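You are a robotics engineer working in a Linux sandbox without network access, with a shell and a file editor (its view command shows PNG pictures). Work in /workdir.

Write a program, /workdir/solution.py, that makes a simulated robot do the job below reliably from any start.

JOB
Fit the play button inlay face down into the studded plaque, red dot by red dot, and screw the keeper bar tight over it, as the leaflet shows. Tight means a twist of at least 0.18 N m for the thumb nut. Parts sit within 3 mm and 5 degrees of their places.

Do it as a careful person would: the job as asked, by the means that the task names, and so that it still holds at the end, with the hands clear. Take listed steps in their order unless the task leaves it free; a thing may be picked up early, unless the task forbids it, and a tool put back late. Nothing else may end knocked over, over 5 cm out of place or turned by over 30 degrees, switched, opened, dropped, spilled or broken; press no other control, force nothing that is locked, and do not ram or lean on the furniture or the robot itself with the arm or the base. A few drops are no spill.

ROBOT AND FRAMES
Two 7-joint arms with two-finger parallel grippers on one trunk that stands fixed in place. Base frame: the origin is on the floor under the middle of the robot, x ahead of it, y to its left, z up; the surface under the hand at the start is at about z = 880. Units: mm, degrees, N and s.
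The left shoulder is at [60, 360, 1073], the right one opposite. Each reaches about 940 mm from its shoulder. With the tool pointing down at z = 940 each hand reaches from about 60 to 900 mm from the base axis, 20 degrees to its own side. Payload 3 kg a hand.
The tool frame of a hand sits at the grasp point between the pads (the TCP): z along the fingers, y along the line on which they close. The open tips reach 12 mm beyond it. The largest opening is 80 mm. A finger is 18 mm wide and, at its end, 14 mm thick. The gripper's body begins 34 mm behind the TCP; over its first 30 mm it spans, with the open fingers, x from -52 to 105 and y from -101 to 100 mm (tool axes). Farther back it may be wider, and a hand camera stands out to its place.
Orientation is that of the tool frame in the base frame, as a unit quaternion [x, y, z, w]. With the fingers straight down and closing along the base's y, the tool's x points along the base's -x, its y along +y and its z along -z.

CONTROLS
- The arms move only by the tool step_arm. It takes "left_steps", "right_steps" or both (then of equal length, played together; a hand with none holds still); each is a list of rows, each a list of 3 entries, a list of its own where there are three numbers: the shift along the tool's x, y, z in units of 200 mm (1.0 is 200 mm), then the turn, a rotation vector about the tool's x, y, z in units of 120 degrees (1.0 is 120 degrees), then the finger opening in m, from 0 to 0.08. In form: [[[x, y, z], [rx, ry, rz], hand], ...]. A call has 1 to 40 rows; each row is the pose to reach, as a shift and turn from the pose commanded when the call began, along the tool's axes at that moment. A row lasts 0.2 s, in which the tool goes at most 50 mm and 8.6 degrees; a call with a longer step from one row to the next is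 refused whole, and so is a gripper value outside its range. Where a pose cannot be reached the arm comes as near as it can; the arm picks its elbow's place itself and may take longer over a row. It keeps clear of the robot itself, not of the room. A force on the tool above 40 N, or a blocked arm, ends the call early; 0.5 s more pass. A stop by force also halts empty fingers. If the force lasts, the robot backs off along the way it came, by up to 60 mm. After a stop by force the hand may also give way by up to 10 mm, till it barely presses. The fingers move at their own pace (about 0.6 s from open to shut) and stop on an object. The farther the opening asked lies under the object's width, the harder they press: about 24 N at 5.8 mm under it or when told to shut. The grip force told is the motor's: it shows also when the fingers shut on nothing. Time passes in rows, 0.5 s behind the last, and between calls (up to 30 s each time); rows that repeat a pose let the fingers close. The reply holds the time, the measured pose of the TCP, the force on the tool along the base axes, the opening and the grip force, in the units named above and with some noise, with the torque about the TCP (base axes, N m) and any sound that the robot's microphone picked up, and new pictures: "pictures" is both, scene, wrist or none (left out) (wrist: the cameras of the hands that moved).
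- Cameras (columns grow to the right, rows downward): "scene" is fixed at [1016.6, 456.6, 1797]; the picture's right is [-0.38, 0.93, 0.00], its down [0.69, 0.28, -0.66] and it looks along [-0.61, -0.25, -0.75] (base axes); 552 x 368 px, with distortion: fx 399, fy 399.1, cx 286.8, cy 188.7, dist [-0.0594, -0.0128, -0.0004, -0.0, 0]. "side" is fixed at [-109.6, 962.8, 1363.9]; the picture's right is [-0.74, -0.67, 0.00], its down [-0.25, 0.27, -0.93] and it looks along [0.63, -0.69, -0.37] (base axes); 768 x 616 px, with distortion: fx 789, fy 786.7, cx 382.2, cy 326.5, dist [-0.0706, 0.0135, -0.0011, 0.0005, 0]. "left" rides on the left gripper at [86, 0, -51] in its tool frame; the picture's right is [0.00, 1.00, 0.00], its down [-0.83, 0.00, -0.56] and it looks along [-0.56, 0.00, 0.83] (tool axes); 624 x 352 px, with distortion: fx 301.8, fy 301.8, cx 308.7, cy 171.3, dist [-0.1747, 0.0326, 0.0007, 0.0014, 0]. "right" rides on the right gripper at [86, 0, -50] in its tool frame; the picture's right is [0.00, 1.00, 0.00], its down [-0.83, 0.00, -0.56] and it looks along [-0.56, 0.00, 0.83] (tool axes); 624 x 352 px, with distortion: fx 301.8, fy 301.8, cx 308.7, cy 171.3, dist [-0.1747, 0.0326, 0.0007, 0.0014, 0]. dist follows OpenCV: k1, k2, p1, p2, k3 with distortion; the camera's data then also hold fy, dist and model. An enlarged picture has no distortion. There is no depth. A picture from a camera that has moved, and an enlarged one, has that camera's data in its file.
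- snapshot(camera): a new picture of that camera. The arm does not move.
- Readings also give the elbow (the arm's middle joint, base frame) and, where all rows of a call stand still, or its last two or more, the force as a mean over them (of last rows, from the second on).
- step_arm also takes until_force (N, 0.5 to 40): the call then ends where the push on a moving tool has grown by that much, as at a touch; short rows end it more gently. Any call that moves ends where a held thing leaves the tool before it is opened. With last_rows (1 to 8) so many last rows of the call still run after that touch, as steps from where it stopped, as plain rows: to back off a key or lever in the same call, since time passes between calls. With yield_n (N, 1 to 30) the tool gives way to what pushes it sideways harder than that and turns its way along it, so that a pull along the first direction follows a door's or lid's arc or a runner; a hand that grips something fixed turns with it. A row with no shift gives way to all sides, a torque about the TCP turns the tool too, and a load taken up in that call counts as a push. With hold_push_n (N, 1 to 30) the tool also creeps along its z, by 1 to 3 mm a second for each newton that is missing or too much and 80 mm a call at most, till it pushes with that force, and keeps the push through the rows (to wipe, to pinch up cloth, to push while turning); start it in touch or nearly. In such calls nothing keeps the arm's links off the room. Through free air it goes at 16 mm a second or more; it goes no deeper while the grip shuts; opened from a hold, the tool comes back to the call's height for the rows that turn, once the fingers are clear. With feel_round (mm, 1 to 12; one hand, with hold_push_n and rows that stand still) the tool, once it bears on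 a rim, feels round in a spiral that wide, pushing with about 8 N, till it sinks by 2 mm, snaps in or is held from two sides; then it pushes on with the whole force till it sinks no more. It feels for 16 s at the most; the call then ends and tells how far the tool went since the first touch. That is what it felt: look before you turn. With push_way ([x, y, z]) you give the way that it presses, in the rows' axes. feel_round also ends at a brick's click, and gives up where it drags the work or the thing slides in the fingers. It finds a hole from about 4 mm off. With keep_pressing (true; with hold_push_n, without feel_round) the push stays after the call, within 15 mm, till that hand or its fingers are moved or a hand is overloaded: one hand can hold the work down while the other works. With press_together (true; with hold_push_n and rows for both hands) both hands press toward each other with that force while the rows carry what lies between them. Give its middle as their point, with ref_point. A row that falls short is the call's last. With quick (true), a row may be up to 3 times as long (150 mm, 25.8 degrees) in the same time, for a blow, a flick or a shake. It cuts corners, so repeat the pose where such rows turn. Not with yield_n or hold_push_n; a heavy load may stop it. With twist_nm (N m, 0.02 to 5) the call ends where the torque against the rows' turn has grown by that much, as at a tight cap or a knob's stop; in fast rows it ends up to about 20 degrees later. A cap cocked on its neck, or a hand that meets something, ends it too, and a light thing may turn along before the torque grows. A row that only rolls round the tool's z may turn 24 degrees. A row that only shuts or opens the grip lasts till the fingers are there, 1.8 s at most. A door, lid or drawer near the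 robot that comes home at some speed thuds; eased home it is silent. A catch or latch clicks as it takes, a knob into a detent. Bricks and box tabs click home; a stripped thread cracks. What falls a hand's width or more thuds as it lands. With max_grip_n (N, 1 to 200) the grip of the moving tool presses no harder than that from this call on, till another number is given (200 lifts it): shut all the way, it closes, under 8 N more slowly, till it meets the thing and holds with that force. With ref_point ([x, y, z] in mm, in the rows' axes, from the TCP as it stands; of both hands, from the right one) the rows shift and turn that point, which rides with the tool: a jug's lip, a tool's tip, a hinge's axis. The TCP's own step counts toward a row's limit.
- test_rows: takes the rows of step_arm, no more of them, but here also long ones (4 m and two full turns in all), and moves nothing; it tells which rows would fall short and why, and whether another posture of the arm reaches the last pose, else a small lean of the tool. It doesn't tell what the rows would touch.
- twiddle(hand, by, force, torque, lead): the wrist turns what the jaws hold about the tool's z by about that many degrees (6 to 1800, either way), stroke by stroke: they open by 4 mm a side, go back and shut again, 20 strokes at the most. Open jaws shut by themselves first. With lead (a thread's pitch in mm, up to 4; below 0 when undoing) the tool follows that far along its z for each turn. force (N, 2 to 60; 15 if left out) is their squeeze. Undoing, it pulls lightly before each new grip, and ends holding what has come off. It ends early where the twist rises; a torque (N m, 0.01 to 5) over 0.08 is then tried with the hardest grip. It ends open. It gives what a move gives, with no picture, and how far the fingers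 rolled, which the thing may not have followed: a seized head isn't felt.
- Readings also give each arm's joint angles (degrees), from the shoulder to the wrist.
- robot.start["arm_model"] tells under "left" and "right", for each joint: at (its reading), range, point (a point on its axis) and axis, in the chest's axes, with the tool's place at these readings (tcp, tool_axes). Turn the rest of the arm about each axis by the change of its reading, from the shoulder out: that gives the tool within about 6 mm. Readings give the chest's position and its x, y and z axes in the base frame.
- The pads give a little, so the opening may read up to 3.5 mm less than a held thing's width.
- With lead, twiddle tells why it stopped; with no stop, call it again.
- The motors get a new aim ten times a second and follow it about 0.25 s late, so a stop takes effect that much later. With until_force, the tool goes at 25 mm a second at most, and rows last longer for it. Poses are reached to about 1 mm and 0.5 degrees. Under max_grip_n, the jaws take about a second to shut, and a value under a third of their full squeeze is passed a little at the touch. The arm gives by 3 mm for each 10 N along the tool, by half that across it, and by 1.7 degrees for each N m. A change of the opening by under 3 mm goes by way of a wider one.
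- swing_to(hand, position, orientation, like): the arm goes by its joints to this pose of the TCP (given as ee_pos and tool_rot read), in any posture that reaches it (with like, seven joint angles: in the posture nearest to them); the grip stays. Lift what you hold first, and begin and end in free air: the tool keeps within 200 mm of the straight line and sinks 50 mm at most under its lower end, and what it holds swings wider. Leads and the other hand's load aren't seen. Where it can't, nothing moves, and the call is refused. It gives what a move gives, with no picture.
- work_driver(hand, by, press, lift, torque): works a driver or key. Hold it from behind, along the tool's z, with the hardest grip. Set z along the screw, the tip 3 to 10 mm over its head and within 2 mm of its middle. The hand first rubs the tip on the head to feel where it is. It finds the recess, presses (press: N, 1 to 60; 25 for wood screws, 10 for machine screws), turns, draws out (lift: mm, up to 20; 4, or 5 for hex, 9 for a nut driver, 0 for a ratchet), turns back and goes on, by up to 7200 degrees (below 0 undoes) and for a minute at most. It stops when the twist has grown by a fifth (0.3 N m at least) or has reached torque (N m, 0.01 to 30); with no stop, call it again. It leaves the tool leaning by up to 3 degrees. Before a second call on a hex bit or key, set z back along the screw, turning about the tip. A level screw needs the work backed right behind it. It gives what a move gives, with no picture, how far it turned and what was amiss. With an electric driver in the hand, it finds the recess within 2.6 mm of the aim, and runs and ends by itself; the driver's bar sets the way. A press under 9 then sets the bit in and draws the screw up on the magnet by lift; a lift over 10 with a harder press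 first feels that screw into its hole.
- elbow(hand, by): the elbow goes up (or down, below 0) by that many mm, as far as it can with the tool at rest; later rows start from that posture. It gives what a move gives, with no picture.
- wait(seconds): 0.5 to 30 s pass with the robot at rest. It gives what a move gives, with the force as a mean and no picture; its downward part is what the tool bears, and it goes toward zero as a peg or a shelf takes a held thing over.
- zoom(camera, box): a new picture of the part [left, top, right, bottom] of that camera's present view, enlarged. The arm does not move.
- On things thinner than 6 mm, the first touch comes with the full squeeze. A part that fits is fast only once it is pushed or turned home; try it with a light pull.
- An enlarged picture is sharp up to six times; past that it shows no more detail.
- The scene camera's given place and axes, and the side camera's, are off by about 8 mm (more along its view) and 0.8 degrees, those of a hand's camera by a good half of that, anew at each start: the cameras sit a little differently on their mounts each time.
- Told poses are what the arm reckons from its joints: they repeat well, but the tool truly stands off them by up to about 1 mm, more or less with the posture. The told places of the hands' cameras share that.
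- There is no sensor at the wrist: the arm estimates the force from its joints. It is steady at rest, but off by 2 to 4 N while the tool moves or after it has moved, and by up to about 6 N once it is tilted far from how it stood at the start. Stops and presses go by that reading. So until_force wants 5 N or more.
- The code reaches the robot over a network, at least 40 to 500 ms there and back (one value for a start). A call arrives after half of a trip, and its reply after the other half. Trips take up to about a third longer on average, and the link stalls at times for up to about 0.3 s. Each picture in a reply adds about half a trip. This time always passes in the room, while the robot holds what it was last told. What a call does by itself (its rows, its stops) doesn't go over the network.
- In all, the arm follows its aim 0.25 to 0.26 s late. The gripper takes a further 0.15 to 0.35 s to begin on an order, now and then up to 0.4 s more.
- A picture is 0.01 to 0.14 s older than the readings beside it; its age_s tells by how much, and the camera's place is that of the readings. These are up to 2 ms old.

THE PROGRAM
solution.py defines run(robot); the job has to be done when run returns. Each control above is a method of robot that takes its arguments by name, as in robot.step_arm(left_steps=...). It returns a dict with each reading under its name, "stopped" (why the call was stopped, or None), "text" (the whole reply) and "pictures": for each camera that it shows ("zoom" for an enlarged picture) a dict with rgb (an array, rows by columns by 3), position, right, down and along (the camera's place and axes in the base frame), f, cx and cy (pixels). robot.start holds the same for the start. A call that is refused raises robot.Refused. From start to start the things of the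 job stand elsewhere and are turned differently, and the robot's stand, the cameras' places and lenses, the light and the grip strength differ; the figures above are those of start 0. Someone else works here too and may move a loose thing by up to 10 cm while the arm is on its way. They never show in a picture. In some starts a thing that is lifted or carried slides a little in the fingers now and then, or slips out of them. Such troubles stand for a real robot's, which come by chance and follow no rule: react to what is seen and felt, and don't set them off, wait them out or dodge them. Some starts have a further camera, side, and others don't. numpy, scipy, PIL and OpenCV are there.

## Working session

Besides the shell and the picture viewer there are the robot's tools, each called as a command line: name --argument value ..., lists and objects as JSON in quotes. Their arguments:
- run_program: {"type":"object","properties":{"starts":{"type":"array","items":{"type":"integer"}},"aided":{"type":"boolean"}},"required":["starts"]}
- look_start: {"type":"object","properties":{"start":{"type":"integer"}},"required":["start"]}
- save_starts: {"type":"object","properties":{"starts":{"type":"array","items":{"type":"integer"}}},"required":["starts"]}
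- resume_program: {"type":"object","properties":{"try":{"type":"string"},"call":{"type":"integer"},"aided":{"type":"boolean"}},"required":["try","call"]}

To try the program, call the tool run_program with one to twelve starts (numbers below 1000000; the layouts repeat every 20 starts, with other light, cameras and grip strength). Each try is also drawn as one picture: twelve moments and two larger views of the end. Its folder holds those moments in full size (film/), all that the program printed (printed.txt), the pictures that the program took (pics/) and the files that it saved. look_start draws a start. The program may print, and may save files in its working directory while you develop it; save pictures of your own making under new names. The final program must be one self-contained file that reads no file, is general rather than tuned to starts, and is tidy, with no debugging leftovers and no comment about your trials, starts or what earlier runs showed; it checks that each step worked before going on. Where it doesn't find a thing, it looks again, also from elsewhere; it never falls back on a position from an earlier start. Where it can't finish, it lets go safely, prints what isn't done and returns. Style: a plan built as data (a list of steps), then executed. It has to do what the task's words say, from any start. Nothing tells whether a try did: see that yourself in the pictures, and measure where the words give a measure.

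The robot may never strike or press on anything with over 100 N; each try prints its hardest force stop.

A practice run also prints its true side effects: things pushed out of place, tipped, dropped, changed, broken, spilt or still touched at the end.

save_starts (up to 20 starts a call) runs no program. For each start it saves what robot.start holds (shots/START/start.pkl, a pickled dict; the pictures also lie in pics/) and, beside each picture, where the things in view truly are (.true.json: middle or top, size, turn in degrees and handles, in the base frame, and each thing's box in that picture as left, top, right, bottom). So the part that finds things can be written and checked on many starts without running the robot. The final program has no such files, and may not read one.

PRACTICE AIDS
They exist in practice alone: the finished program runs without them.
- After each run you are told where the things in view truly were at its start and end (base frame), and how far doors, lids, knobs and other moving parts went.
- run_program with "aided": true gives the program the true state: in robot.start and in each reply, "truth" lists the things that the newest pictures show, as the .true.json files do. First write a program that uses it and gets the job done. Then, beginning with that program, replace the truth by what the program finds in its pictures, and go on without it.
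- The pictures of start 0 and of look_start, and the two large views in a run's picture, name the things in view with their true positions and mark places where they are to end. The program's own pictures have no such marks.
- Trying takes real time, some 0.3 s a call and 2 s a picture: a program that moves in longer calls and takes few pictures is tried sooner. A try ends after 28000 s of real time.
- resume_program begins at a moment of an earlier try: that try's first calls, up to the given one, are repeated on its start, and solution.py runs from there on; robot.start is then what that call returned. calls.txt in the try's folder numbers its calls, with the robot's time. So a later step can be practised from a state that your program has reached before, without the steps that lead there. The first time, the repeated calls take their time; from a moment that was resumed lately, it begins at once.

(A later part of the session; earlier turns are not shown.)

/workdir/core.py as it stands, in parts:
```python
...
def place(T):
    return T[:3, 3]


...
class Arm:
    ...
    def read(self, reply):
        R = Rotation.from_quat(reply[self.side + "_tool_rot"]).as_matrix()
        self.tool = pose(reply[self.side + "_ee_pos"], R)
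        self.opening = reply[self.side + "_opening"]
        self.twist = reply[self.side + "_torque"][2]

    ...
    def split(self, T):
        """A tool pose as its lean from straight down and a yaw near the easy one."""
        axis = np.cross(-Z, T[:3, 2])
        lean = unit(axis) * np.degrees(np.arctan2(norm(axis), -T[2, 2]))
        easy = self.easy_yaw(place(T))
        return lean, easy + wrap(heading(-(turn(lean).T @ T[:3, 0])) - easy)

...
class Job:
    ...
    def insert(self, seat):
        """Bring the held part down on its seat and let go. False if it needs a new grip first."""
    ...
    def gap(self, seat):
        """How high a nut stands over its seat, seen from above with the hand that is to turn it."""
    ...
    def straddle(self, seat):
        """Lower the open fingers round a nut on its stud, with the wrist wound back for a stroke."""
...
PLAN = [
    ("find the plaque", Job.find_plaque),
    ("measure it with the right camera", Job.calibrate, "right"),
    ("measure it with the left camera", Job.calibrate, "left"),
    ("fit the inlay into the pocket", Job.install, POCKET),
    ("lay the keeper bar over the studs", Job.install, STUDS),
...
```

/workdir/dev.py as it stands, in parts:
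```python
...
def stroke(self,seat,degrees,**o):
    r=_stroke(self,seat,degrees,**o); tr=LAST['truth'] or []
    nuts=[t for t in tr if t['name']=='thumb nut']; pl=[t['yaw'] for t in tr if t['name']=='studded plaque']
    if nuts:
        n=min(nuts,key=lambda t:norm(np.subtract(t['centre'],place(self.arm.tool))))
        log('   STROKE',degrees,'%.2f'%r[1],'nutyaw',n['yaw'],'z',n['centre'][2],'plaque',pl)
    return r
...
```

```bash
cd /workdir; ./LL runs/026_start215 66 330 | grep -vE "scan|measure_plaque" | sed -E "s/, \('bar'.*//; s/, \('nut'.*//" | cut -c1-130 | awk '/TRUE/{if($0==p)next; p=$0}1' | head -130
```

```text
31 pick>take>fingers l 68.0 [605.7, 243.3, 917.3] yaw -90 tl 10 Fz 0.9 op 53.5 22.0 
32 pick>move l 69.2 [605.4, 243.1, 929.1] yaw -90 tl 10 Fz -1.1 op 53.2 21.5 
33 pick>tr l 70.6 [605.2, 242.8, 972.2] yaw -90 tl 10 Fz -0.9 op 53.2 21.4 
   TRUE [('lay', [605, 244, 957], -90, 2)
   FIT6 c34 measure_load inlay [605.2 244.2 957.3] yaw 90.0 tilt 1.9 q 0.84 s 64
35 insert>tr l 73.8 [630.3, 68, 973.7] yaw -90 tl 12 Fz -0.6 op 44.5 0.0 
## the inlay left the fingers; trying again
36 let_go>fingers l 75.1 [630.2, 68.1, 973] yaw -90 tl 12 Fz -0.2 op 54.5 0.0 
37 let_go>tr l 76.0 [630.2, 68.1, 973.1] yaw -90 tl 12 Fz -0.1 op 54.5 0.0 
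38 sits>tr l 77.4 [630.5, 70.1, 972.4] yaw -90 tl 0 Fz 0.8 op 54.5 0.1 
   TRUE [('lay', [624, 59, 919], -139, 17)
   FIT8 c40 sits>measure_seat inlay [630.3  69.5 910.1] yaw 90.4 tilt 1.5 q 0.32 s 3
41 find>survey>tr l 81.8 [653.9, 200.4, 1198.1] yaw -0 tl 20 Fz -0.2 op 54.5 0.1 
43 find>inspect>tr l 88.9 [670.8, 62, 1047.5] yaw 0 tl 16 Fz 0.6 op 54.5 0.1 
45 find>inspect>tr l 99.0 [617.4, 60.7, 1057.6] yaw 0 tl 8 Fz 0.8 op 54.5 0.0 
   FIT9 c46 find>inspect inlay [623.9  58.8 919.2] yaw 41.4 tilt 16.7 q 0.73 s 100
47 pick>tr l 105.6 [616.8, 68.2, 972.7] yaw -136 tl 13 Fz 1 op 66.5 0.1 
48 pick>feel l 107.7 [620.7, 62.5, 942.7] yaw -136 tl 13 Fz 0.7 op 66.5 0.1 
   FIT10 c49 pick>confirm inlay [624.3  58.7 919.6] yaw 41.2 tilt 17.0 q 0.82 s 56
50 pick>settle>move l 109.2 [620.9, 62.6, 943.7] yaw -136 tl 13 Fz 0.1 op 66.5 0.1 
51 pick>feel l 110.9 [621.5, 61.3, 936.3] yaw -136 tl 13 Fz 2.1 op 66.5 0.1 ["ST 5  FORCE
52 pick>move l 112.0 [621.7, 61.4, 937.4] yaw -136 tl 13 Fz 1.2 op 66.5 0.2 
## the fingers met something beside the inlay; trying again
53 let_go>tr l 113.1 [622, 61.6, 972.6] yaw -136 tl 13 Fz 0.5 op 66.5 0.1 
54 sits>tr l 114.4 [630.3, 69.4, 972] yaw -137 tl 0 Fz 0.5 op 66.5 0.0 
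   FIT12 c56 sits>measure_seat inlay [631.5  70.4 910. ] yaw 90.0 tilt 1.0 q 0.43 s 17
57 find>survey>tr l 119.9 [654.3, 200.3, 1198.5] yaw 0 tl 20 Fz 0.3 op 66.5 0.1 
59 find>inspect>tr l 126.8 [670.9, 62.3, 1047.5] yaw 0 tl 16 Fz -0.2 op 66.5 0.1 
61 find>inspect>tr l 136.9 [618.6, 61.8, 1056.4] yaw -0 tl 8 Fz 0.3 op 66.5 0.0 
   FIT13 c62 find>inspect inlay [623.1  59.2 920.5] yaw 41.2 tilt 17.1 q 0.76 s 112
63 pick>use>park>tr l 141.1 [479.3, 100.2, 1250.5] yaw -0 tl 0 Fz 0.2 op 66.5 0.0 
64 pick>use>park>move l 143.6 [479.8, 400.2, 1249.9] yaw -0 tl 0 Fz -0.2 op 66.5 0.0 
65 pick>use>move r 146.0 [478.3, -99.2, 1249.5] yaw 0 tl 0 Fz -1.5 op 80.0 0.1 
66 pick>tr r 148.5 [621.8, 75.8, 972] yaw 41 tl 17 Fz -0.7 op 59.0 0.1 
67 pick>feel r 150.5 [621.5, 66.8, 943.6] yaw 41 tl 17 Fz 1.3 op 59.0 0.1 
   FIT14 c68 pick>confirm inlay [624.   58.6 919.8] yaw 41.4 tilt 17.5 q 0.76 s 54
69 pick>settle>move r 151.9 [622.3, 66.2, 942.8] yaw 41 tl 17 Fz 0.5 op 59.0 0.1 
70 pick>settle>move r 152.9 [623.8, 66.3, 942.7] yaw 41 tl 17 Fz -1.3 op 59.0 0.0 
71 pick>feel r 154.6 [623.5, 64, 936.6] yaw 41 tl 17 Fz 2 op 58.9 0.1 ["ST 6  FORCE
72 pick>move r 155.6 [623.4, 64.1, 936.7] yaw 41 tl 17 Fz 1.7 op 58.9 0.0 
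## the fingers met something beside the inlay; trying again
73 let_go>tr r 156.6 [623.4, 64.5, 971.7] yaw 41 tl 17 Fz -2.2 op 59.0 0.1 
74 sits>tr r 158.0 [628.9, 70.4, 971.6] yaw 43 tl 0 Fz -1.3 op 59.0 0.2 
   TRUE [('lay', [624, 59, 919], -139, 18)
   FIT16 c76 sits>measure_seat inlay [629.4  69.1 909.1] yaw 90.3 tilt 0.6 q 0.33 s 4
77 find>survey>use>park>tr r 161.0 [477.8, -100.2, 1249.6] yaw 0 tl 0 Fz -1.1 op 59.0 0.1 
78 find>survey>use>park>move r 163.3 [479, -399.6, 1249.6] yaw 0 tl 0 Fz 0.1 op 59.0 0.0 
79 find>survey>use>move l 165.6 [480.1, 99.8, 1249.6] yaw -0 tl 0 Fz 0.2 op 66.5 0.2 
80 find>survey>tr l 167.7 [654.3, 200.2, 1197.5] yaw -0 tl 20 Fz -0.2 op 66.5 0.0 
82 find>inspect>tr l 175.4 [671, 61.3, 1046.8] yaw 0 tl 16 Fz 0.9 op 66.5 0.1 
84 find>inspect>tr l 185.5 [617.9, 60.1, 1056.7] yaw 0 tl 8 Fz 0.3 op 66.5 0.1 
   FIT17 c85 find>inspect inlay [624.1  58.9 919. ] yaw 41.3 tilt 17.6 q 0.69 s 102
86 drag>tr l 190.5 [624.3, 59.7, 972.2] yaw -49 tl 0 Fz 1 op 0.0 16.8 
87 drag>feel l 194.0 [624.2, 58.5, 938.1] yaw -49 tl 0 Fz 1.1 op 0.0 16.5 ["ST 14  FORCE
88 drag>move l 198.2 [590.2, 68.2, 937.9] yaw -49 tl 0 Fz 5.6 op 0.0 17.7 
89 drag>tr l 199.3 [588.4, 68.7, 972.5] yaw -49 tl 0 Fz -0.3 op 0.0 17.0 
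## DRAG [-25.   7.]
90 find>inspect>tr l 201.6 [644.9, 54.4, 1039.8] yaw -15 tl 16 Fz -0.2 op 0.0 17.4 
   TRUE [('lay', [600, 63, 920], -147, 0)
92 find>inspect>tr l 211.7 [595.2, 65.6, 1049.4] yaw -15 tl 8 Fz 1 op 0.0 17.5 
   FIT18 c93 find>inspect inlay [599.4  63.5 919.9] yaw 32.6 tilt 0.7 q 0.68 s 112
94 pick>tr l 218.2 [573.3, 47.2, 971.6] yaw -148 tl 10 Fz 1.4 op 65.3 0.1 
95 pick>feel l 220.4 [577.4, 50.3, 939.7] yaw -148 tl 10 Fz 1.5 op 65.3 0.0 
   FIT19 c96 pick>confirm inlay [599.6  63.4 920.2] yaw 32.5 tilt 0.5 q 0.86 s 62
97 pick>settle>move l 221.9 [577.5, 50.3, 939.8] yaw -148 tl 10 Fz 1.6 op 65.3 0.1 
98 pick>feel l 223.8 [579.6, 50.9, 928.9] yaw -148 tl 10 Fz 0.5 op 65.3 0.2 
   FIT20 c99 pick>confirm inlay [599.7  63.1 920.1] yaw 32.5 tilt 0.3 q 0.86 s 67
100 pick>take>fingers l 226.0 [579.5, 51, 929.1] yaw -148 tl 10 Fz 0.6 op 53.5 21.8 
101 pick>move l 227.3 [579.5, 50.8, 940.8] yaw -148 tl 10 Fz -0.8 op 53.5 22.1 
102 pick>tr l 228.6 [579.2, 51.5, 972.5] yaw -148 tl 10 Fz -0.5 op 43.5 0.0 
## the inlay left the fingers; trying again
103 let_go>fingers l 229.9 [579.6, 51.1, 972.4] yaw -148 tl 10 Fz 0.4 op 53.5 0.1 
104 let_go>tr l 230.8 [579.6, 51.2, 972.5] yaw -148 tl 10 Fz 0.4 op 53.5 0.1 
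105 sits>tr l 232.1 [630.3, 69.6, 971.7] yaw -148 tl 0 Fz -0.2 op 53.5 0.2 
   TRUE [('lay', [592, 60, 920], -160, 0)
   FIT22 c107 sits>measure_seat inlay [629.   70.5 908.7] yaw 90.4 tilt 1.9 q 0.51 s 26
108 find>survey>tr l 237.6 [653.7, 200.1, 1197.9] yaw 0 tl 20 Fz -0.2 op 53.5 0.0 
109 find>survey>tr l 238.5 [653.6, 200.2, 1197.9] yaw -0 tl 20 Fz 0.5 op 53.5 0.1 
111 find>inspect>tr l 245.9 [640, 62.5, 1047.2] yaw -0 tl 16 Fz -0.9 op 53.5 0.1 
113 find>inspect>tr l 256.5 [585, 60.6, 1056.8] yaw 0 tl 8 Fz 0.6 op 53.5 0.1 
   FIT23 c114 find>inspect inlay [591.6  60.4 919.9] yaw 19.6 tilt 0.6 q 0.77 s 123
115 pick>tr l 263.0 [580.1, 57, 977.3] yaw -153 tl 1 Fz 1.2 op 66.5 0.0 
116 pick>tr l 264.1 [579.8, 56.6, 974] yaw -160 tl 0 Fz 1.5 op 66.5 0.1 
117 pick>feel l 266.2 [580.1, 56.5, 943.8] yaw -160 tl 0 Fz 2.7 op 66.5 0.0 
   FIT24 c118 pick>confirm inlay [592.1  60.1 920. ] yaw 19.5 tilt 0.5 q 0.72 s 50
119 pick>settle>move l 267.7 [580.2, 56.5, 943.8] yaw -160 tl 0 Fz 2.3 op 66.5 0.0 
120 pick>feel l 270.0 [580.5, 56.7, 929] yaw -160 tl 0 Fz 0.9 op 66.5 0.1 
   FIT25 c121 pick>confirm inlay [592.1  60.1 920. ] yaw 19.5 tilt 0.4 q 0.75 s 54
122 pick>take>fingers l 272.4 [580.5, 56.7, 929.2] yaw -160 tl 0 Fz 0.5 op 53.5 22.3 
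123 pick>move l 273.7 [580.2, 56.7, 940.6] yaw -160 tl 0 Fz 0 op 53.5 21.7 
124 pick>tr l 275.0 [580.2, 56.2, 971.8] yaw -160 tl 0 Fz 0 op 53.5 22.1 
   TRUE [('lay', [591, 60, 963], -161, 0)
   FIT26 c125 measure_load inlay [591.5  60.1 962.6] yaw 19.5 tilt 0.1 q 0.84 s 65
126 set_down>tr l 278.2 [604.8, 233.8, 972.7] yaw -90 tl 0 Fz -1.3 op 53.5 22.5 
127 set_down>move l 279.9 [604.7, 233.6, 929.4] yaw -90 tl 0 Fz 0 op 53.5 22.7 
128 set_down>feel l 282.4 [605, 233.6, 917] yaw -90 tl 0 Fz 0.6 op 53.5 22.0 ["ST 9  FORCE
129 set_down>fingers l 283.7 [605, 233.6, 917] yaw -90 tl 0 Fz 0.5 op 67.5 0.0 
130 set_down>tr l 285.0 [604.8, 233, 972.8] yaw -90 tl 0 Fz -0.6 op 67.5 0.0 
131 find>inspect>tr l 286.3 [605.3, 197.8, 1029.3] yaw -90 tl 16 Fz 0.3 op 67.5 0.1 
   TRUE [('lay', [605, 246, 908], -90, 0)
133 find>inspect>tr l 288.2 [605.3, 251.5, 1038.6] yaw -90 tl 8 Fz -0.7 op 67.5 0.0 
   FIT27 c134 find>inspect inlay [605.1 245.8 907.6] yaw 89.8 tilt 0.5 q 0.85 s 133
135 pick>tr l 291.2 [604.9, 236.4, 972] yaw -90 tl 10 Fz 1.7 op 66.5 0.1 
136 pick>feel l 293.8 [604.7, 241.8, 930.7] yaw -90 tl 10 Fz 1.6 op 66.5 0.0 
   FIT28 c137 pick>confirm inlay [604.9 245.7 907.8] yaw 89.8 tilt 0.3 q 0.96 s 79
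138 pick>settle>move l 295.3 [604.7, 241.7, 930.8] yaw -90 tl 10 Fz 1.6 op 66.5 0.2 
139 pick>feel l 297.4 [604.5, 243.9, 916.7] yaw -90 tl 10 Fz 1.2 op 66.5 0.1 
   FIT29 c140 pick>confirm inlay [605.2 245.7 908. ] yaw 89.8 tilt 0.4 q 0.94 s 65
141 pick>take>fingers l 299.5 [604.8, 244.1, 916.9] yaw -90 tl 10 Fz 0.4 op 53.5 21.6 
142 pick>move l 300.8 [604.4, 244, 928.2] yaw -90 tl 10 Fz -1.6 op 53.5 21.9 
143 pick>tr l 302.1 [604.7, 244.7, 972.1] yaw -90 tl 10 Fz -0.1 op 53.5 22.4 
   TRUE [('lay', [605, 247, 963], -90, 0)
   FIT30 c144 measure_load inlay [604.7 246.5 963.2] yaw 89.7 tilt 0.2 q 0.90 s 60
145 insert>tr l 305.2 [630.2, 68.3, 972] yaw -90 tl 10 Fz -0.9 op 53.5 22.1 
   TRUE [('lay', [630, 70, 963], -90, 0)
   FIT31 c146 insert>measure_load inlay [630.2  70.  963.1] yaw 89.8 tilt 0.3 q 0.89 s 60
148 insert>settle>move l 307.5 [629.8, 68.3, 933.2] yaw -90 tl 10 Fz 0 op 53.5 22.5 
149 insert>feel l 310.8 [630.4, 68, 919] yaw -90 tl 10 Fz 0.8 op 53.5 21.9 ["ST 13  FORCE
150 insert>fingers l 312.4 [630.3, 68, 919] yaw -90 tl 10 Fz 0.7 op 57.6 0.0 
151 insert>tr l 314.2 [630.1, 68.3, 972.1] yaw -90 tl 10 Fz 0.4 op 59.4 0.0 
152 sits>tr l 315.5 [630.5, 70.1, 972.2] yaw -90 tl 0 Fz -0.7 op 59.4 0.1 
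   TRUE [('bar', [553, -119, 899], -115, 0)
   FIT34 c154 sits>measure_seat inlay [630.9  70.  910. ] yaw 89.9 tilt 0.3 q 0.75 s 54
## done: fit the inlay into the pocket
155 withdraw>let_go>tr l 317.1 [630.4, 70, 972] yaw -90 tl 0 Fz -0.3 op 59.4 0.0 
156 withdraw>park>tr l 320.4 [479, 100.1, 1249] yaw 0 tl 0 Fz 0.6 op 80.0 0.0 
157 withdraw>park>move l 322.8 [479.2, 399.7, 1249.2] yaw -0 tl 0 Fz 0.2 op 80.0 0.0 
```

View /workdir/runs/026_start215/film.png

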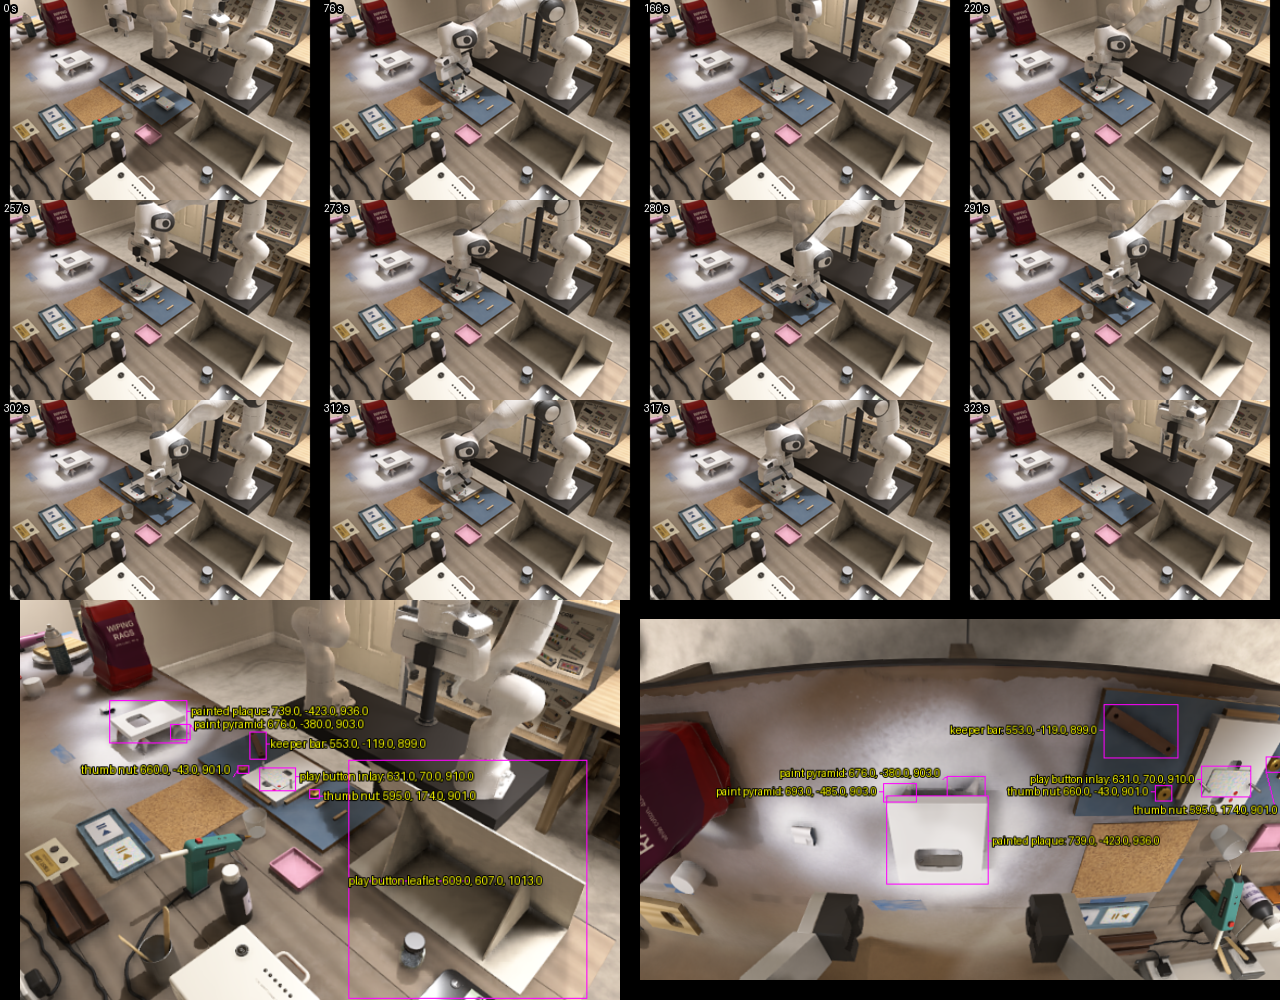

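```bash
cd /workdir; python3 - <<'E'
import glob,re,numpy as np,json
drops=0
rows=[]
for f in sorted(glob.glob('runs/0*_start*/dbg.txt')):
    L=open(f).read().split('\n'); z=None; took=None
    for i,l in enumerate(L):
        m=re.match(r'\d+ (\S+) [lr] [\d.]+ \[([^]]*)\]',l)
        if m: z=float(m[2].split(',')[2])
        m=re.match(r'\s+FIT\d+ c\d+ (\S*measure_load) (inlay|keeper bar|thumb nut) \[\s*(\S+)\s+(\S+)\s+(\S+?)\s*\] yaw \S+ tilt (\S+) q (\S+)',l)
        if m and 'turn_over' not in m[1] and z:
            nominal={'inlay':9,'keeper bar':9.5,'thumb nut':9.5}[m[2]]
            d=z-float(m[5])-nominal
            if d>2.5 and float(m[6])<30:
                nxt=[x for x in L[i+1:i+40] if x.startswith('##') or 'DROP' in x][:1]
                rows.append((f.split('/')[1],m[1],m[2],round(d,1),m[6],nxt))
for r in rows: print(*r)
E
```

```text
012_start1 install>measure_load thumb nut 6.0 4.1 ['## the thumb nut is not seen clearly in the fingers; trying again']
014_start50 install>measure_load thumb nut 2.9 3.5 ['## done: put a nut on the left stud']
014_start50 install>insert>measure_load thumb nut 2.8 0.5 ['## done: put a nut on the left stud']
014_start52 install>measure_load keeper bar 5.3 1.4 ['## the keeper bar left the fingers; trying again']
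014_start55 install>insert>measure_load inlay 3.6 0.3 ['## done: fit the inlay into the pocket']
014_start55 install>measure_load keeper bar 4.7 0.2 ['## done: lay the keeper bar over the studs']
014_start55 install>insert>measure_load keeper bar 5.0 0.2 ['## done: lay the keeper bar over the studs']
015_start69 install>insert>measure_load keeper bar 3.9 0.2 ['## done: lay the keeper bar over the studs']
016_start95 install>measure_load inlay 3.4 0.4 ['## the inlay left the fingers; trying again']
016_start96 install>insert>measure_load inlay 4.1 0.4 ['## done: fit the inlay into the pocket']
017_start102 install>insert>measure_load inlay 5.7 0.4 ['## done: fit the inlay into the pocket']
017_start102 install>insert>measure_load inlay 5.7 0.4 ['## done: fit the inlay into the pocket']
017_start102 install>insert>measure_load inlay 4.1 6.7 ['## done: fit the inlay into the pocket']
017_start102 install>insert>measure_load inlay 4.0 6.5 ['## done: fit the inlay into the pocket']
017_start103 install>measure_load keeper bar 2.6 24.1 ['   DROP at row 10']
017_start83 install>insert>measure_load inlay 6.1 0.3 ['## done: fit the inlay into the pocket']
017_start83 install>insert>measure_load inlay 6.1 0.3 ['## done: fit the inlay into the pocket']
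017_start95 install>insert>measure_load inlay 5.8 1.0 ['## done: fit the inlay into the pocket']
018_start108 install>measure_load inlay 9.2 28.9 ['## the inlay is not seen clearly in the fingers; trying again']
018_start85 install>measure_load inlay 5.0 0.3 ['   DROP at row 5']
018_start85 install>insert>measure_load inlay 2.6 0.1 ['## done: fit the inlay into the pocket']
018_start85 install>insert>measure_load inlay 6.8 0.1 ['## done: fit the inlay into the pocket']
018_start96 install>insert>measure_load inlay 6.8 0.3 ['## done: fit the inlay into the pocket']
018_start96 install>insert>measure_load keeper bar 2.6 0.3 ['## done: lay the keeper bar over the studs']
020_start120 install>insert>measure_load inlay 2.6 0.3 ['## done: fit the inlay into the pocket']
020_start121 install>insert>measure_load inlay 4.3 0.2 ['## done: fit the inlay into the pocket']
020_start121 install>measure_load keeper bar 2.6 0.2 ['## done: lay the keeper bar over the studs']
020_start121 install>insert>measure_load keeper bar 4.4 0.3 ['## done: lay the keeper bar over the studs']
021_start140 install>insert>measure_load inlay 5.0 0.3 ['## done: fit the inlay into the pocket']
021_start162 install>measure_load inlay 4.7 22.8 ['## the inlay is not seen clearly in the fingers; trying again']
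021_start162 install>measure_load inlay 3.6 22.0 ['## the inlay left the fingers; trying again']
023_start187 install>insert>measure_load inlay 5.4 0.2 ['## done: fit the inlay into the pocket']
023_start187 install>insert>measure_load keeper bar 3.0 0.4 ['## done: lay the keeper bar over the studs']
023_start195 install>measure_load keeper bar 3.6 0.6 ['   DROP placed']
023_start196 install>measure_load inlay 3.9 15.1 ['   DROP at row 4']
026_start215 install>measure_load inlay 5.9 1.9 ['## the inlay left the fingers; trying again']
```

```bash
cd /workdir; cat tw2.py; ls -d runs/020_*; for d in runs/020_start*; do echo "$d grip $(grep -m1 'pick>take' $d/dbg.txt | sed -E 's/.* op [0-9.]+ ([0-9.]+).*/\1/')"; grep STROKE $d/dbg.txt | awk '{printf "%s:%s@%s ", $2,$3,$5} END{print ""}' | sed -E 's/260[.0-9]*:[-0-9.]*@[-0-9.]* //g' | cut -c1-700; done
```

```text
import sys,re
for run in sys.argv[1:]:
    out=[]; on=False; g=0; tw=''
    for l in open(f'runs/{run}/dbg.txt'):
        if 'stroke>roll' in l:
            g=re.search(r' op \S+ (\S+)',l)[1]; tw='T' if 'torque grew' in l else ''
        if l.startswith('##'):
            if 'bears' in l: out.append('|')
            on=on or 'run the right' in l
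        if on and 'STROKE' in l:
            w=l.split(); out.append(('' if w[1]=='6.5' else 's'+tw)+f'{float(w[2])*100:.0f}@{float(w[4]):.0f}')
    s=' '.join(out); print(run[4:],'g',g,' '.join(out[5:]))
runs/020_start120
runs/020_start121
runs/020_start124
runs/020_start125
runs/020_start129
runs/020_start86
runs/020_start120 grip 24.0

runs/020_start121 grip 26.9
126.9473890542206:-0.08@111.0 100:0.16@-84.0 6.5:0.05@-84.0 6.5:-0.01@-84.0 6.5:-0.03@-84.0 6.5:0.28@-85.0 100:0.12@-18.0 6.5:0.15@-18.0 6.5:0.02@-18.0 6.5:0.17@-18.0 6.5:0.28@-18.0 6.5:0.08@-85.0 6.5:0.00@-85.0 6.5:0.30@-85.0 
runs/020_start124 grip 29.7
229.00211531712944:0.00@77.0 100:0.12@-79.0 6.5:0.02@-79.0 6.5:0.13@-79.0 6.5:0.29@-81.0 100:0.11@55.0 6.5:0.04@55.0 6.5:-0.05@55.0 6.5:0.41@55.0 6.5:0.14@-80.0 6.5:0.34@-81.0 
runs/020_start125 grip 39.9
118.9476626553726:-0.03@-99.0 100:0.26@-62.0 6.5:0.19@-63.0 6.5:0.35@-64.0 100:0.15@125.0 6.5:0.03@125.0 6.5:-0.03@125.0 6.5:0.11@125.0 6.5:0.33@125.0 6.5:-0.03@-64.0 6.5:0.03@-64.0 6.5:0.11@-64.0 6.5:-0.18@-64.0 6.5:0.31@-64.0 
runs/020_start129 grip 24.4
185.10702939550742:-0.04@20.0 100:-0.05@-17.0 6.5:0.02@-23.0 6.5:-0.04@-30.0 6.5:0.02@-36.0 6.5:-0.02@-43.0 6.5:-0.02@-49.0 6.5:-0.07@-56.0 6.5:-0.08@-62.0 6.5:0.00@-69.0 6.5:-0.04@-75.0 6.5:0.04@-82.0 100:0.39@-106.0 6.5:0.15@-106.0 6.5:0.10@-106.0 6.5:-0.01@-106.0 6.5:-0.04@-106.0 6.5:0.26@-107.0 100:0.14@-16.0 6.5:0.18@-22.0 6.5:0.19@-28.0 6.5:0.17@-34.0 6.5:0.23@-40.0 6.5:0.15@-107.0 6.5:0.00@-107.0 6.5:-0.05@-107.0 6.5:0.38@-107.0 
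runs/020_start86 grip 26.2
```

```bash
cd /workdir; cat > probe2.py <<'E'
import sys; sys.path.insert(0,'/workdir')
import dev, numpy as np
from dev import core, Proxy
def audit(job,seat):
    job.gap(seat); job.straddle(seat); out=[]
    for _ in range(24):
        t=job.stroke(seat,6.5)[1]
        nuts=[n for n in dev.LAST['truth'] or [] if n['name']=='thumb nut']
        n=min(nuts,key=lambda n:np.linalg.norm(np.subtract(n['centre'],core.place(job.arm.tool)))) if nuts else {'yaw':0}
        out.append((t,n['yaw']))
    print('audit',' '.join('%.0f'%(100*t) for t,_ in out),'yaw',out[0][1],'->',out[-1][1])
core.PLAN[-1:]=[('audit left',audit,core.LEFT_STUD),('audit right',audit,core.RIGHT_STUD)]
run=dev.run
E
cat > solution.py <<'E'
import sys; sys.path.insert(0,'/workdir')
from probe2 import run
E
```

```text
(no output)
```

run_program --starts '[217,219,208,129]' --aided true

```text
start 217: the program ran to its end; ended at 751 s after 498 calls; force stops 0; side effects: none; picture: runs/027_start217/film.png
truly, at the start (base frame, mm): play button inlay middle [555.0, 95.0, 908.0], turned -90.0 degrees; keeper bar middle [595.0, -254.0, 899.0], turned -128.0 degrees; thumb nut middle [511.0, -331.0, 901.0], turned 66.0 degrees; thumb nut middle [475.0, -282.0, 901.0], turned -28.0 degrees; studded plaque middle [555.0, -80.0, 918.0], turned -90.0 degrees; mixing cup middle [725.0, 15.0, 908.0], turned -90.0 degrees; button kit board middle [555.0, -80.0, 892.0], turned -90.0 degrees; paint pyramid middle [626.0, -530.0, 903.0], turned -91.0 degrees; painted plaque middle [689.0, -573.0, 936.0], turned -90.0 degrees; glue gun switch middle [893.0, 65.0, 1001.0], slid to 0.0 (shut 0.0, open 8.0); resin mould middle [740.0, 175.0, 888.0], turned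 -90.0 degrees; hot glue gun middle [874.0, 65.0, 949.0], turned 180.0 degrees; glue gun trigger middle [879.0, 65.0, 935.0], slid to -0.0 (shut 0.0, open 10.0); paint pyramid middle [748.0, -520.0, 903.0], turned -52.0 degrees; lid middle [900.0, 185.0, 1008.0], turned -80.0 degrees; paint pyramid middle [643.0, -635.0, 903.0], turned -79.0 degrees
truly, at the end (base frame, mm): play button inlay middle [579.0, -81.0, 910.0], turned -91.0 degrees; keeper bar middle [578.0, -80.0, 920.0], turned -91.0 degrees; thumb nut middle [580.0, -24.0, 931.0], turned 167.0 degrees; thumb nut middle [578.0, -138.0, 931.0], turned 133.0 degrees; play button leaflet middle [535.0, 431.0, 1013.0], turned -90.0 degrees; paint pyramid middle [626.0, -530.0, 903.0], turned -91.0 degrees; lid middle [735.0, 485.0, 936.0], turned -90.0 degrees; painted plaque middle [689.0, -573.0, 936.0], turned -90.0 degrees; glitter jar middle [735.0, 485.0, 909.0], turned -90.0 degrees
truly, parts that move: glue gun switch slides from 0 (shut) to 8 (open) mm: 0 at the start, 0 to 0 on the way, 0 at the end; glue gun trigger slides from 0 (shut) to 10 (open) mm: -0 at the start, -0 to -0 on the way, -0 at the end
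audit 25 22 16 17 8 -7 27 17 18 0 0 34 17 18 15 3 -3 17 17 15 -3 10 10 20 yaw 167.0 -> 167.0
audit 10 5 9 -2 34 11 11 10 -2 26 12 18 10 5 -13 22 19 18 12 -2 9 22 0 8 yaw 133.0 -> 133.0
[66s] inlay!; [320s] nut!
twists ['0.24', '0.25', '0.33', '0.25'] t 750.5 cpu 60

start 219: the program ran to its end; ended at 823 s after 563 calls; force stops 0; side effects: none; picture: runs/027_start219/film.png
truly, at the start (base frame, mm): play button inlay middle [605.0, 145.0, 908.0], turned -90.0 degrees; keeper bar middle [640.0, -227.0, 899.0], turned -22.0 degrees; thumb nut middle [527.0, -211.0, 901.0], turned -152.0 degrees; thumb nut middle [646.0, -317.0, 886.0], turned 124.0 degrees; studded plaque middle [605.0, -30.0, 918.0], turned -90.0 degrees; paint pyramid middle [676.0, -480.0, 903.0], turned -91.0 degrees; button kit board middle [605.0, -30.0, 892.0], turned -90.0 degrees; painted plaque middle [739.0, -523.0, 936.0], turned -90.0 degrees; paint pyramid middle [693.0, -585.0, 903.0], turned -79.0 degrees; paint pyramid middle [797.0, -470.0, 903.0], turned -52.0 degrees
truly, at the end (base frame, mm): play button inlay middle [631.0, -29.0, 910.0], turned -90.0 degrees; keeper bar middle [630.0, -29.0, 920.0], turned 90.0 degrees; thumb nut middle [631.0, -87.0, 931.0], turned -3.0 degrees; thumb nut middle [631.0, 27.0, 931.0], turned 170.0 degrees; play button leaflet middle [593.0, 488.0, 1013.0], turned -91.0 degrees; paint pyramid middle [676.0, -480.0, 903.0], turned -91.0 degrees; painted plaque middle [739.0, -523.0, 936.0], turned -90.0 degrees; paint pyramid middle [693.0, -585.0, 903.0], turned -79.0 degrees
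truly, parts that move: glue gun switch slides from 0 (shut) to 8 (open) mm: 0 at the start, 0 to 0 on the way, 0 at the end; glue gun trigger slides from 0 (shut) to 10 (open) mm: -0 at the start, -0 to -0 on the way, -0 at the end
audit 26 14 9 8 -14 7 23 23 7 0 -3 25 19 9 7 1 -4 22 15 6 -1 -5 27 14 yaw 170.0 -> 169.0
audit 6 -1 -6 17 19 10 5 7 9 38 21 9 0 -5 31 1 16 6 -5 6 21 13 13 4 yaw -3.0 -> -3.0
[124s] bar!; [329s] nut!
twists ['0.28', '0.22', '0.26', '0.22'] t 823.2 cpu 60

start 208: the program ran to its end; ended at 928 s after 597 calls; force stops 0; side effects: none; picture: runs/027_start208/film.png
truly, at the start (base frame, mm): play button inlay middle [605.0, 145.0, 908.0], turned -90.0 degrees; keeper bar middle [654.0, -258.0, 899.0], turned -94.0 degrees; thumb nut middle [729.0, -242.0, 886.0], turned -74.0 degrees; thumb nut middle [549.0, -333.0, 886.0], turned 48.0 degrees; paint pyramid middle [676.0, -480.0, 903.0], turned -91.0 degrees; studded plaque middle [605.0, -30.0, 918.0], turned -90.0 degrees; button kit board middle [605.0, -30.0, 892.0], turned -90.0 degrees; painted plaque middle [739.0, -523.0, 936.0], turned -90.0 degrees; mixing cup middle [775.0, 65.0, 908.0], turned -90.0 degrees; paint pyramid middle [693.0, -585.0, 903.0], turned -79.0 degrees; paint pyramid middle [798.0, -470.0, 903.0], turned -52.0 degrees; resin mould middle [790.0, 225.0, 888.0], turned -90.0 degrees; glue gun switch middle [943.0, 115.0, 1001.0], slid to 0.0 (shut 0.0, open 8.0); hot glue gun middle [924.0, 115.0, 949.0], turned 180.0 degrees; paint pyramid middle [817.0, -584.0, 903.0], turned -82.0 degrees; glue gun trigger middle [929.0, 115.0, 935.0], slid to -0.0 (shut 0.0, open 10.0)
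truly, at the end (base frame, mm): play button inlay middle [631.0, -31.0, 910.0], turned -90.0 degrees; keeper bar middle [630.0, -30.0, 920.0], turned -90.0 degrees; thumb nut middle [631.0, -88.0, 931.0], turned 16.0 degrees; thumb nut middle [631.0, 26.0, 931.0], turned 80.0 degrees; play button leaflet middle [633.0, 521.0, 1013.0], turned -93.0 degrees; paint pyramid middle [676.0, -480.0, 903.0], turned -91.0 degrees; painted plaque middle [739.0, -523.0, 936.0], turned -90.0 degrees; paint pyramid middle [693.0, -585.0, 903.0], turned -79.0 degrees
truly, parts that move: glue gun switch slides from 0 (shut) to 8 (open) mm: 0 at the start, 0 to 0 on the way, 0 at the end; glue gun trigger slides from 0 (shut) to 10 (open) mm: -0 at the start, -0 to -0 on the way, -0 at the end
audit 4 3 5 27 19 14 -3 -9 13 20 9 3 3 0 17 18 11 3 -12 17 10 10 -1 -7 yaw 79.0 -> 79.0
audit 27 23 7 10 -1 -9 23 22 12 0 -2 15 30 15 4 -2 -4 18 16 17 8 -9 22 23 yaw 16.0 -> 16.0
[124s] bar is no longer where it was
twists ['0.22', '0.25', '0.24', '0.28'] t 927.5 cpu 56

start 129: the program ran to its end; ended at 729 s after 504 calls; force stops 0; side effects: none; picture: runs/027_start129/film.png
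truly, at the start (base frame, mm): play button inlay middle [505.0, 245.0, 908.0], turned -90.0 degrees; keeper bar middle [505.0, -65.0, 899.0], turned 0.0 degrees; thumb nut middle [496.0, -200.0, 892.0], turned 22.0 degrees; thumb nut middle [428.0, 185.0, 901.0], turned -60.0 degrees; lid middle [850.0, 335.0, 1008.0], turned -80.0 degrees; resin mould middle [690.0, 325.0, 888.0], turned -90.0 degrees; glue gun switch middle [843.0, 215.0, 1001.0], slid to 0.0 (shut 0.0, open 8.0); mixing cup middle [675.0, 165.0, 908.0], turned -90.0 degrees; painted plaque middle [639.0, -423.0, 936.0], turned -90.0 degrees; resin bottle middle [850.0, 335.0, 946.0], turned -80.0 degrees; hot glue gun middle [824.0, 215.0, 949.0], turned 180.0 degrees; glue gun trigger middle [829.0, 215.0, 935.0], slid to -0.0 (shut 0.0, open 10.0); paint pyramid middle [576.0, -380.0, 903.0], turned -91.0 degrees; paint pyramid middle [698.0, -370.0, 903.0], turned -52.0 degrees; play button leaflet middle [497.0, 610.0, 1013.0], turned -89.0 degrees; studded plaque middle [505.0, 70.0, 918.0], turned -90.0 degrees
truly, at the end (base frame, mm): play button inlay middle [529.0, 69.0, 910.0], turned -91.0 degrees; keeper bar middle [529.0, 69.0, 920.0], turned -91.0 degrees; thumb nut middle [531.0, 126.0, 931.0], turned -124.0 degrees; thumb nut middle [529.0, 12.0, 931.0], turned -47.0 degrees; painted plaque middle [639.0, -423.0, 936.0], turned -90.0 degrees; play button leaflet middle [497.0, 610.0, 1013.0], turned -89.0 degrees; paint pyramid middle [576.0, -380.0, 903.0], turned -91.0 degrees; paint pyramid middle [593.0, -485.0, 903.0], turned -79.0 degrees; paint pyramid middle [698.0, -370.0, 903.0], turned -52.0 degrees; resin mould middle [690.0, 325.0, 888.0], turned -90.0 degrees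; paint pyramid middle [717.0, -484.0, 903.0], turned -82.0 degrees; lid middle [685.0, 635.0, 936.0], turned -90.0 degrees; lid middle [850.0, 335.0, 1008.0], turned -80.0 degrees
truly, parts that move: glue gun switch slides from 0 (shut) to 8 (open) mm: 0 at the start, 0 to 0 on the way, 0 at the end; glue gun trigger slides from 0 (shut) to 10 (open) mm: -0 at the start, -0 to -0 on the way, -0 at the end
audit 36 27 14 9 0 16 43 14 12 11 -9 39 25 15 23 8 1 32 22 13 5 -5 29 25 yaw -124.0 -> -124.0
audit 10 -1 3 27 27 17 18 7 2 27 18 6 8 -11 32 35 31 4 0 6 16 12 18 0 yaw -47.0 -> -47.0

twists ['0.29', '0.23', '0.31', '0.27'] t 728.6 cpu 52
```

```bash
cd /workdir; cp good_024.py solution.py; python3 tw2.py 027_start217 027_start219 027_start208 027_start129
```

```text
start217 g 20.9 s5@-158 s1@-53 s-3@55 s7@177 s6@170 s1@167 1@167 24@167 | s13@-12 s-9@133 s12@133 s9@133 s9@133 25@133 | s-4@167 -1@167 1@167 33@167 | s19@133 25@133 | 25@167 22@167 16@167 17@167 8@167 -7@167 27@167 17@167 18@167 0@167 0@167 34@167 17@167 18@167 15@167 3@167 -3@167 17@167 17@167 15@167 -3@167 10@167 10@167 20@167 10@133 5@133 9@133 -2@133 34@133 11@133 11@133 10@133 -2@133 26@133 12@133 18@133 10@133 5@133 -13@133 22@133 19@133 18@133 12@133 -2@133 9@133 22@133 0@133 8@133
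start219 g 22.1 s-4@-159 s0@-51 s-1@57 sT-2@-171 s-3@170 -1@170 14@169 28@168 | sT5@-79 s-2@-179 1@175 1@168 5@162 4@155 2@149 6@142 12@136 2@130 8@123 3@117 sT4@98 s14@-2 19@-3 11@-3 2@-3 -4@-3 22@-3 | s8@169 -19@169 26@169 | s20@-3 19@-3 14@-3 -3@-3 -10@-2 22@-3 | 26@170 14@170 9@170 8@170 -14@170 7@170 23@169 23@169 7@169 0@169 -3@169 25@169 19@169 9@169 7@169 1@169 -4@169 22@169 15@169 6@169 -1@169 -5@169 27@169 14@169 6@-3 -1@-3 -6@-3 17@-3 19@-3 10@-3 5@-3 7@-3 9@-3 38@-3 21@-3 9@-3 0@-3 -5@-2 31@-3 1@-3 16@-3 6@-3 -5@-3 6@-3 21@-3 13@-3 13@-3 4@-3
start208 g 22.1 s-6@165 s-6@-88 s1@21 s5@129 sT4@97 s12@91 2@91 -9@91 9@90 9@88 14@87 8@87 5@87 -11@87 8@86 20@85 sT12@84 s19@83 7@83 10@83 -1@83 17@83 13@82 6@82 5@82 2@82 -5@82 17@81 sT15@82 s31@79 14@79 1@79 4@79 -7@80 22@79 | s9@-132 sT1@16 sT18@16 s1@16 -3@16 19@16 18@16 14@16 0@16 2@16 -7@16 25@16 | s6@79 9@79 7@79 -4@79 -3@79 24@79 | s12@16 -10@16 16@16 28@16 | 4@79 3@79 5@79 27@79 19@79 14@79 -3@79 -9@79 13@79 20@79 9@79 3@79 3@79 0@79 17@79 18@79 11@79 3@79 -12@79 17@79 10@79 10@79 -1@79 -7@79 27@16 23@16 7@16 10@16 -1@16 -9@16 23@16 22@16 12@16 0@16 -2@17 15@16 30@16 15@16 4@16 -2@16 -4@16 18@16 16@16 17@16 8@16 -9@16 22@16 23@16
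start129 g 24.3 1@-83 8@-90 2@-96 0@-103 -3@-109 0@-116 4@-122 -3@-129 s-11@-23 s5@78 s-4@178 s-6@-82 s-6@17 s4@122 s11@-118 sT14@-119 s-2@-123 -8@-123 29@-124 | s4@148 sT-3@6 s21@-47 23@-47 | s4@-124 -20@-124 31@-124 | s33@-47 27@-47 | 36@-124 27@-124 14@-124 9@-124 0@-124 16@-124 43@-124 14@-124 12@-124 11@-124 -9@-124 39@-124 25@-124 15@-124 23@-124 8@-124 1@-124 32@-124 22@-124 13@-124 5@-124 -5@-124 29@-124 25@-124 10@-47 -1@-47 3@-47 27@-47 27@-47 17@-47 18@-47 7@-47 2@-47 27@-47 18@-47 6@-47 8@-47 -11@-47 32@-47 35@-47 31@-47 4@-47 0@-47 6@-47 16@-47 12@-47 18@-47 0@-47
```

```bash
cd /workdir; cmp good_024.py solution.py && echo "solution = good_024"; diff good_024.py core.py; grep -n "^##" runs/027_start208/dbg.txt | tail -12; n=$(grep -n "## done: audit left" runs/027_start208/dbg.txt | cut -d: -f1); sed -n "$((n-5)),$((n+2))p" runs/027_start208/dbg.txt | cut -c1-220; tail -3 runs/027_start208/calls.txt; grep -l twiddle runs/*/calls.txt | head
```

```text
solution = good_024
132a133
>     rakes: tuple = (0,)     # how far the hand may lean back on it, which draws the camera in
160c161
<     shifts=(0, -12, 12, -22, 22), clearance=3, flat=70)
---
>     shifts=(0, -12, 12, -22, 22), rakes=(0, 10), clearance=3, flat=70)
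888,890c889,892
<             for spin, shift in product((0, 180), kind.shifts):
<                 at = carry(T, shift * X) + (TIP + kind.clearance - kind.half[2]) * R[:, 2]
<                 yield pose(at, R @ down(spin)), 2 * kind.half[1], abs(shift) / 8
---
>             for spin, shift, rake in product((0, 180), kind.shifts, kind.rakes):
>                 hand = R @ down(spin, rake)
>                 at = carry(T, shift * X) - (TIP + kind.clearance - kind.half[2]) * hand[:, 2]
>                 yield pose(at, hand), 2 * kind.half[1], abs(shift) / 8 + rake / 50
244:## done: run the right nut down
287:## done: put a nut on the left stud
490:## the nut bears 0.22 N m
491:## done: tighten the left nut
556:## the nut bears 0.25 N m
557:## done: tighten the right nut
596:## the nut bears 0.24 N m
597:## done: go over the left nut again
627:## the nut bears 0.28 N m
628:## done: go over the right nut again
734:## done: audit left
839:## done: audit right
   STROKE 6.5 -0.01 nutyaw 79.0 z 931.0 plaque [-91.0]
514 stroke>take>fingers r 823.4 [631.1, 26.6, 940.0] yaw 59 tl 0 F [-2.5, 0.3, -1.2] Tz 0.11 op 25.2 21.8 j7 -23  lag [1.  0.5 0.7]
515 stroke>roll r 824.3 [631.2, 26.3, 939.9] yaw 52 tl 0 F [-3.9, 1.9, -0.5] Tz -0.01 op 25.0 21.9 j7 -17  lag [1.1 0.2 0.6]
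516 stroke>fingers r 825.6 [631.9, 25.7, 939.8] yaw 52 tl 0 F [-0.5, 1.3, 0.4] Tz 0.06 op 35.1 0.0 j7 -17  lag [ 1.8 -0.4  0.5]
   STROKE 6.5 -0.07 nutyaw 79.0 z 931.0 plaque [-91.0]
## done: audit left
517 gap>travel>move r 827.8 [631.2, -88.4, 972.2] yaw 89 tl 0 F [-0.1, 0.7, -1.0] Tz 0.07 op 35.1 0.0 j7 -61  lag [ 0.8 -0.1  0.4]
   TRUE [('lay', [630.0, -31.0, 910.0], -91.0, 0), ('bar', [630.0, -30.0, 920.0], -91.0, 0), ('nut', [630.0, -87.0, 931.0], 16.0, 0), ('nut', [631.0, 27.0, 931.0], 79.0, 0)]
595 922.5 s step_arm
596 925.1 s step_arm
597 927.5 s step_arm
runs/005_start0/calls.txt
runs/008_start5/calls.txt
```

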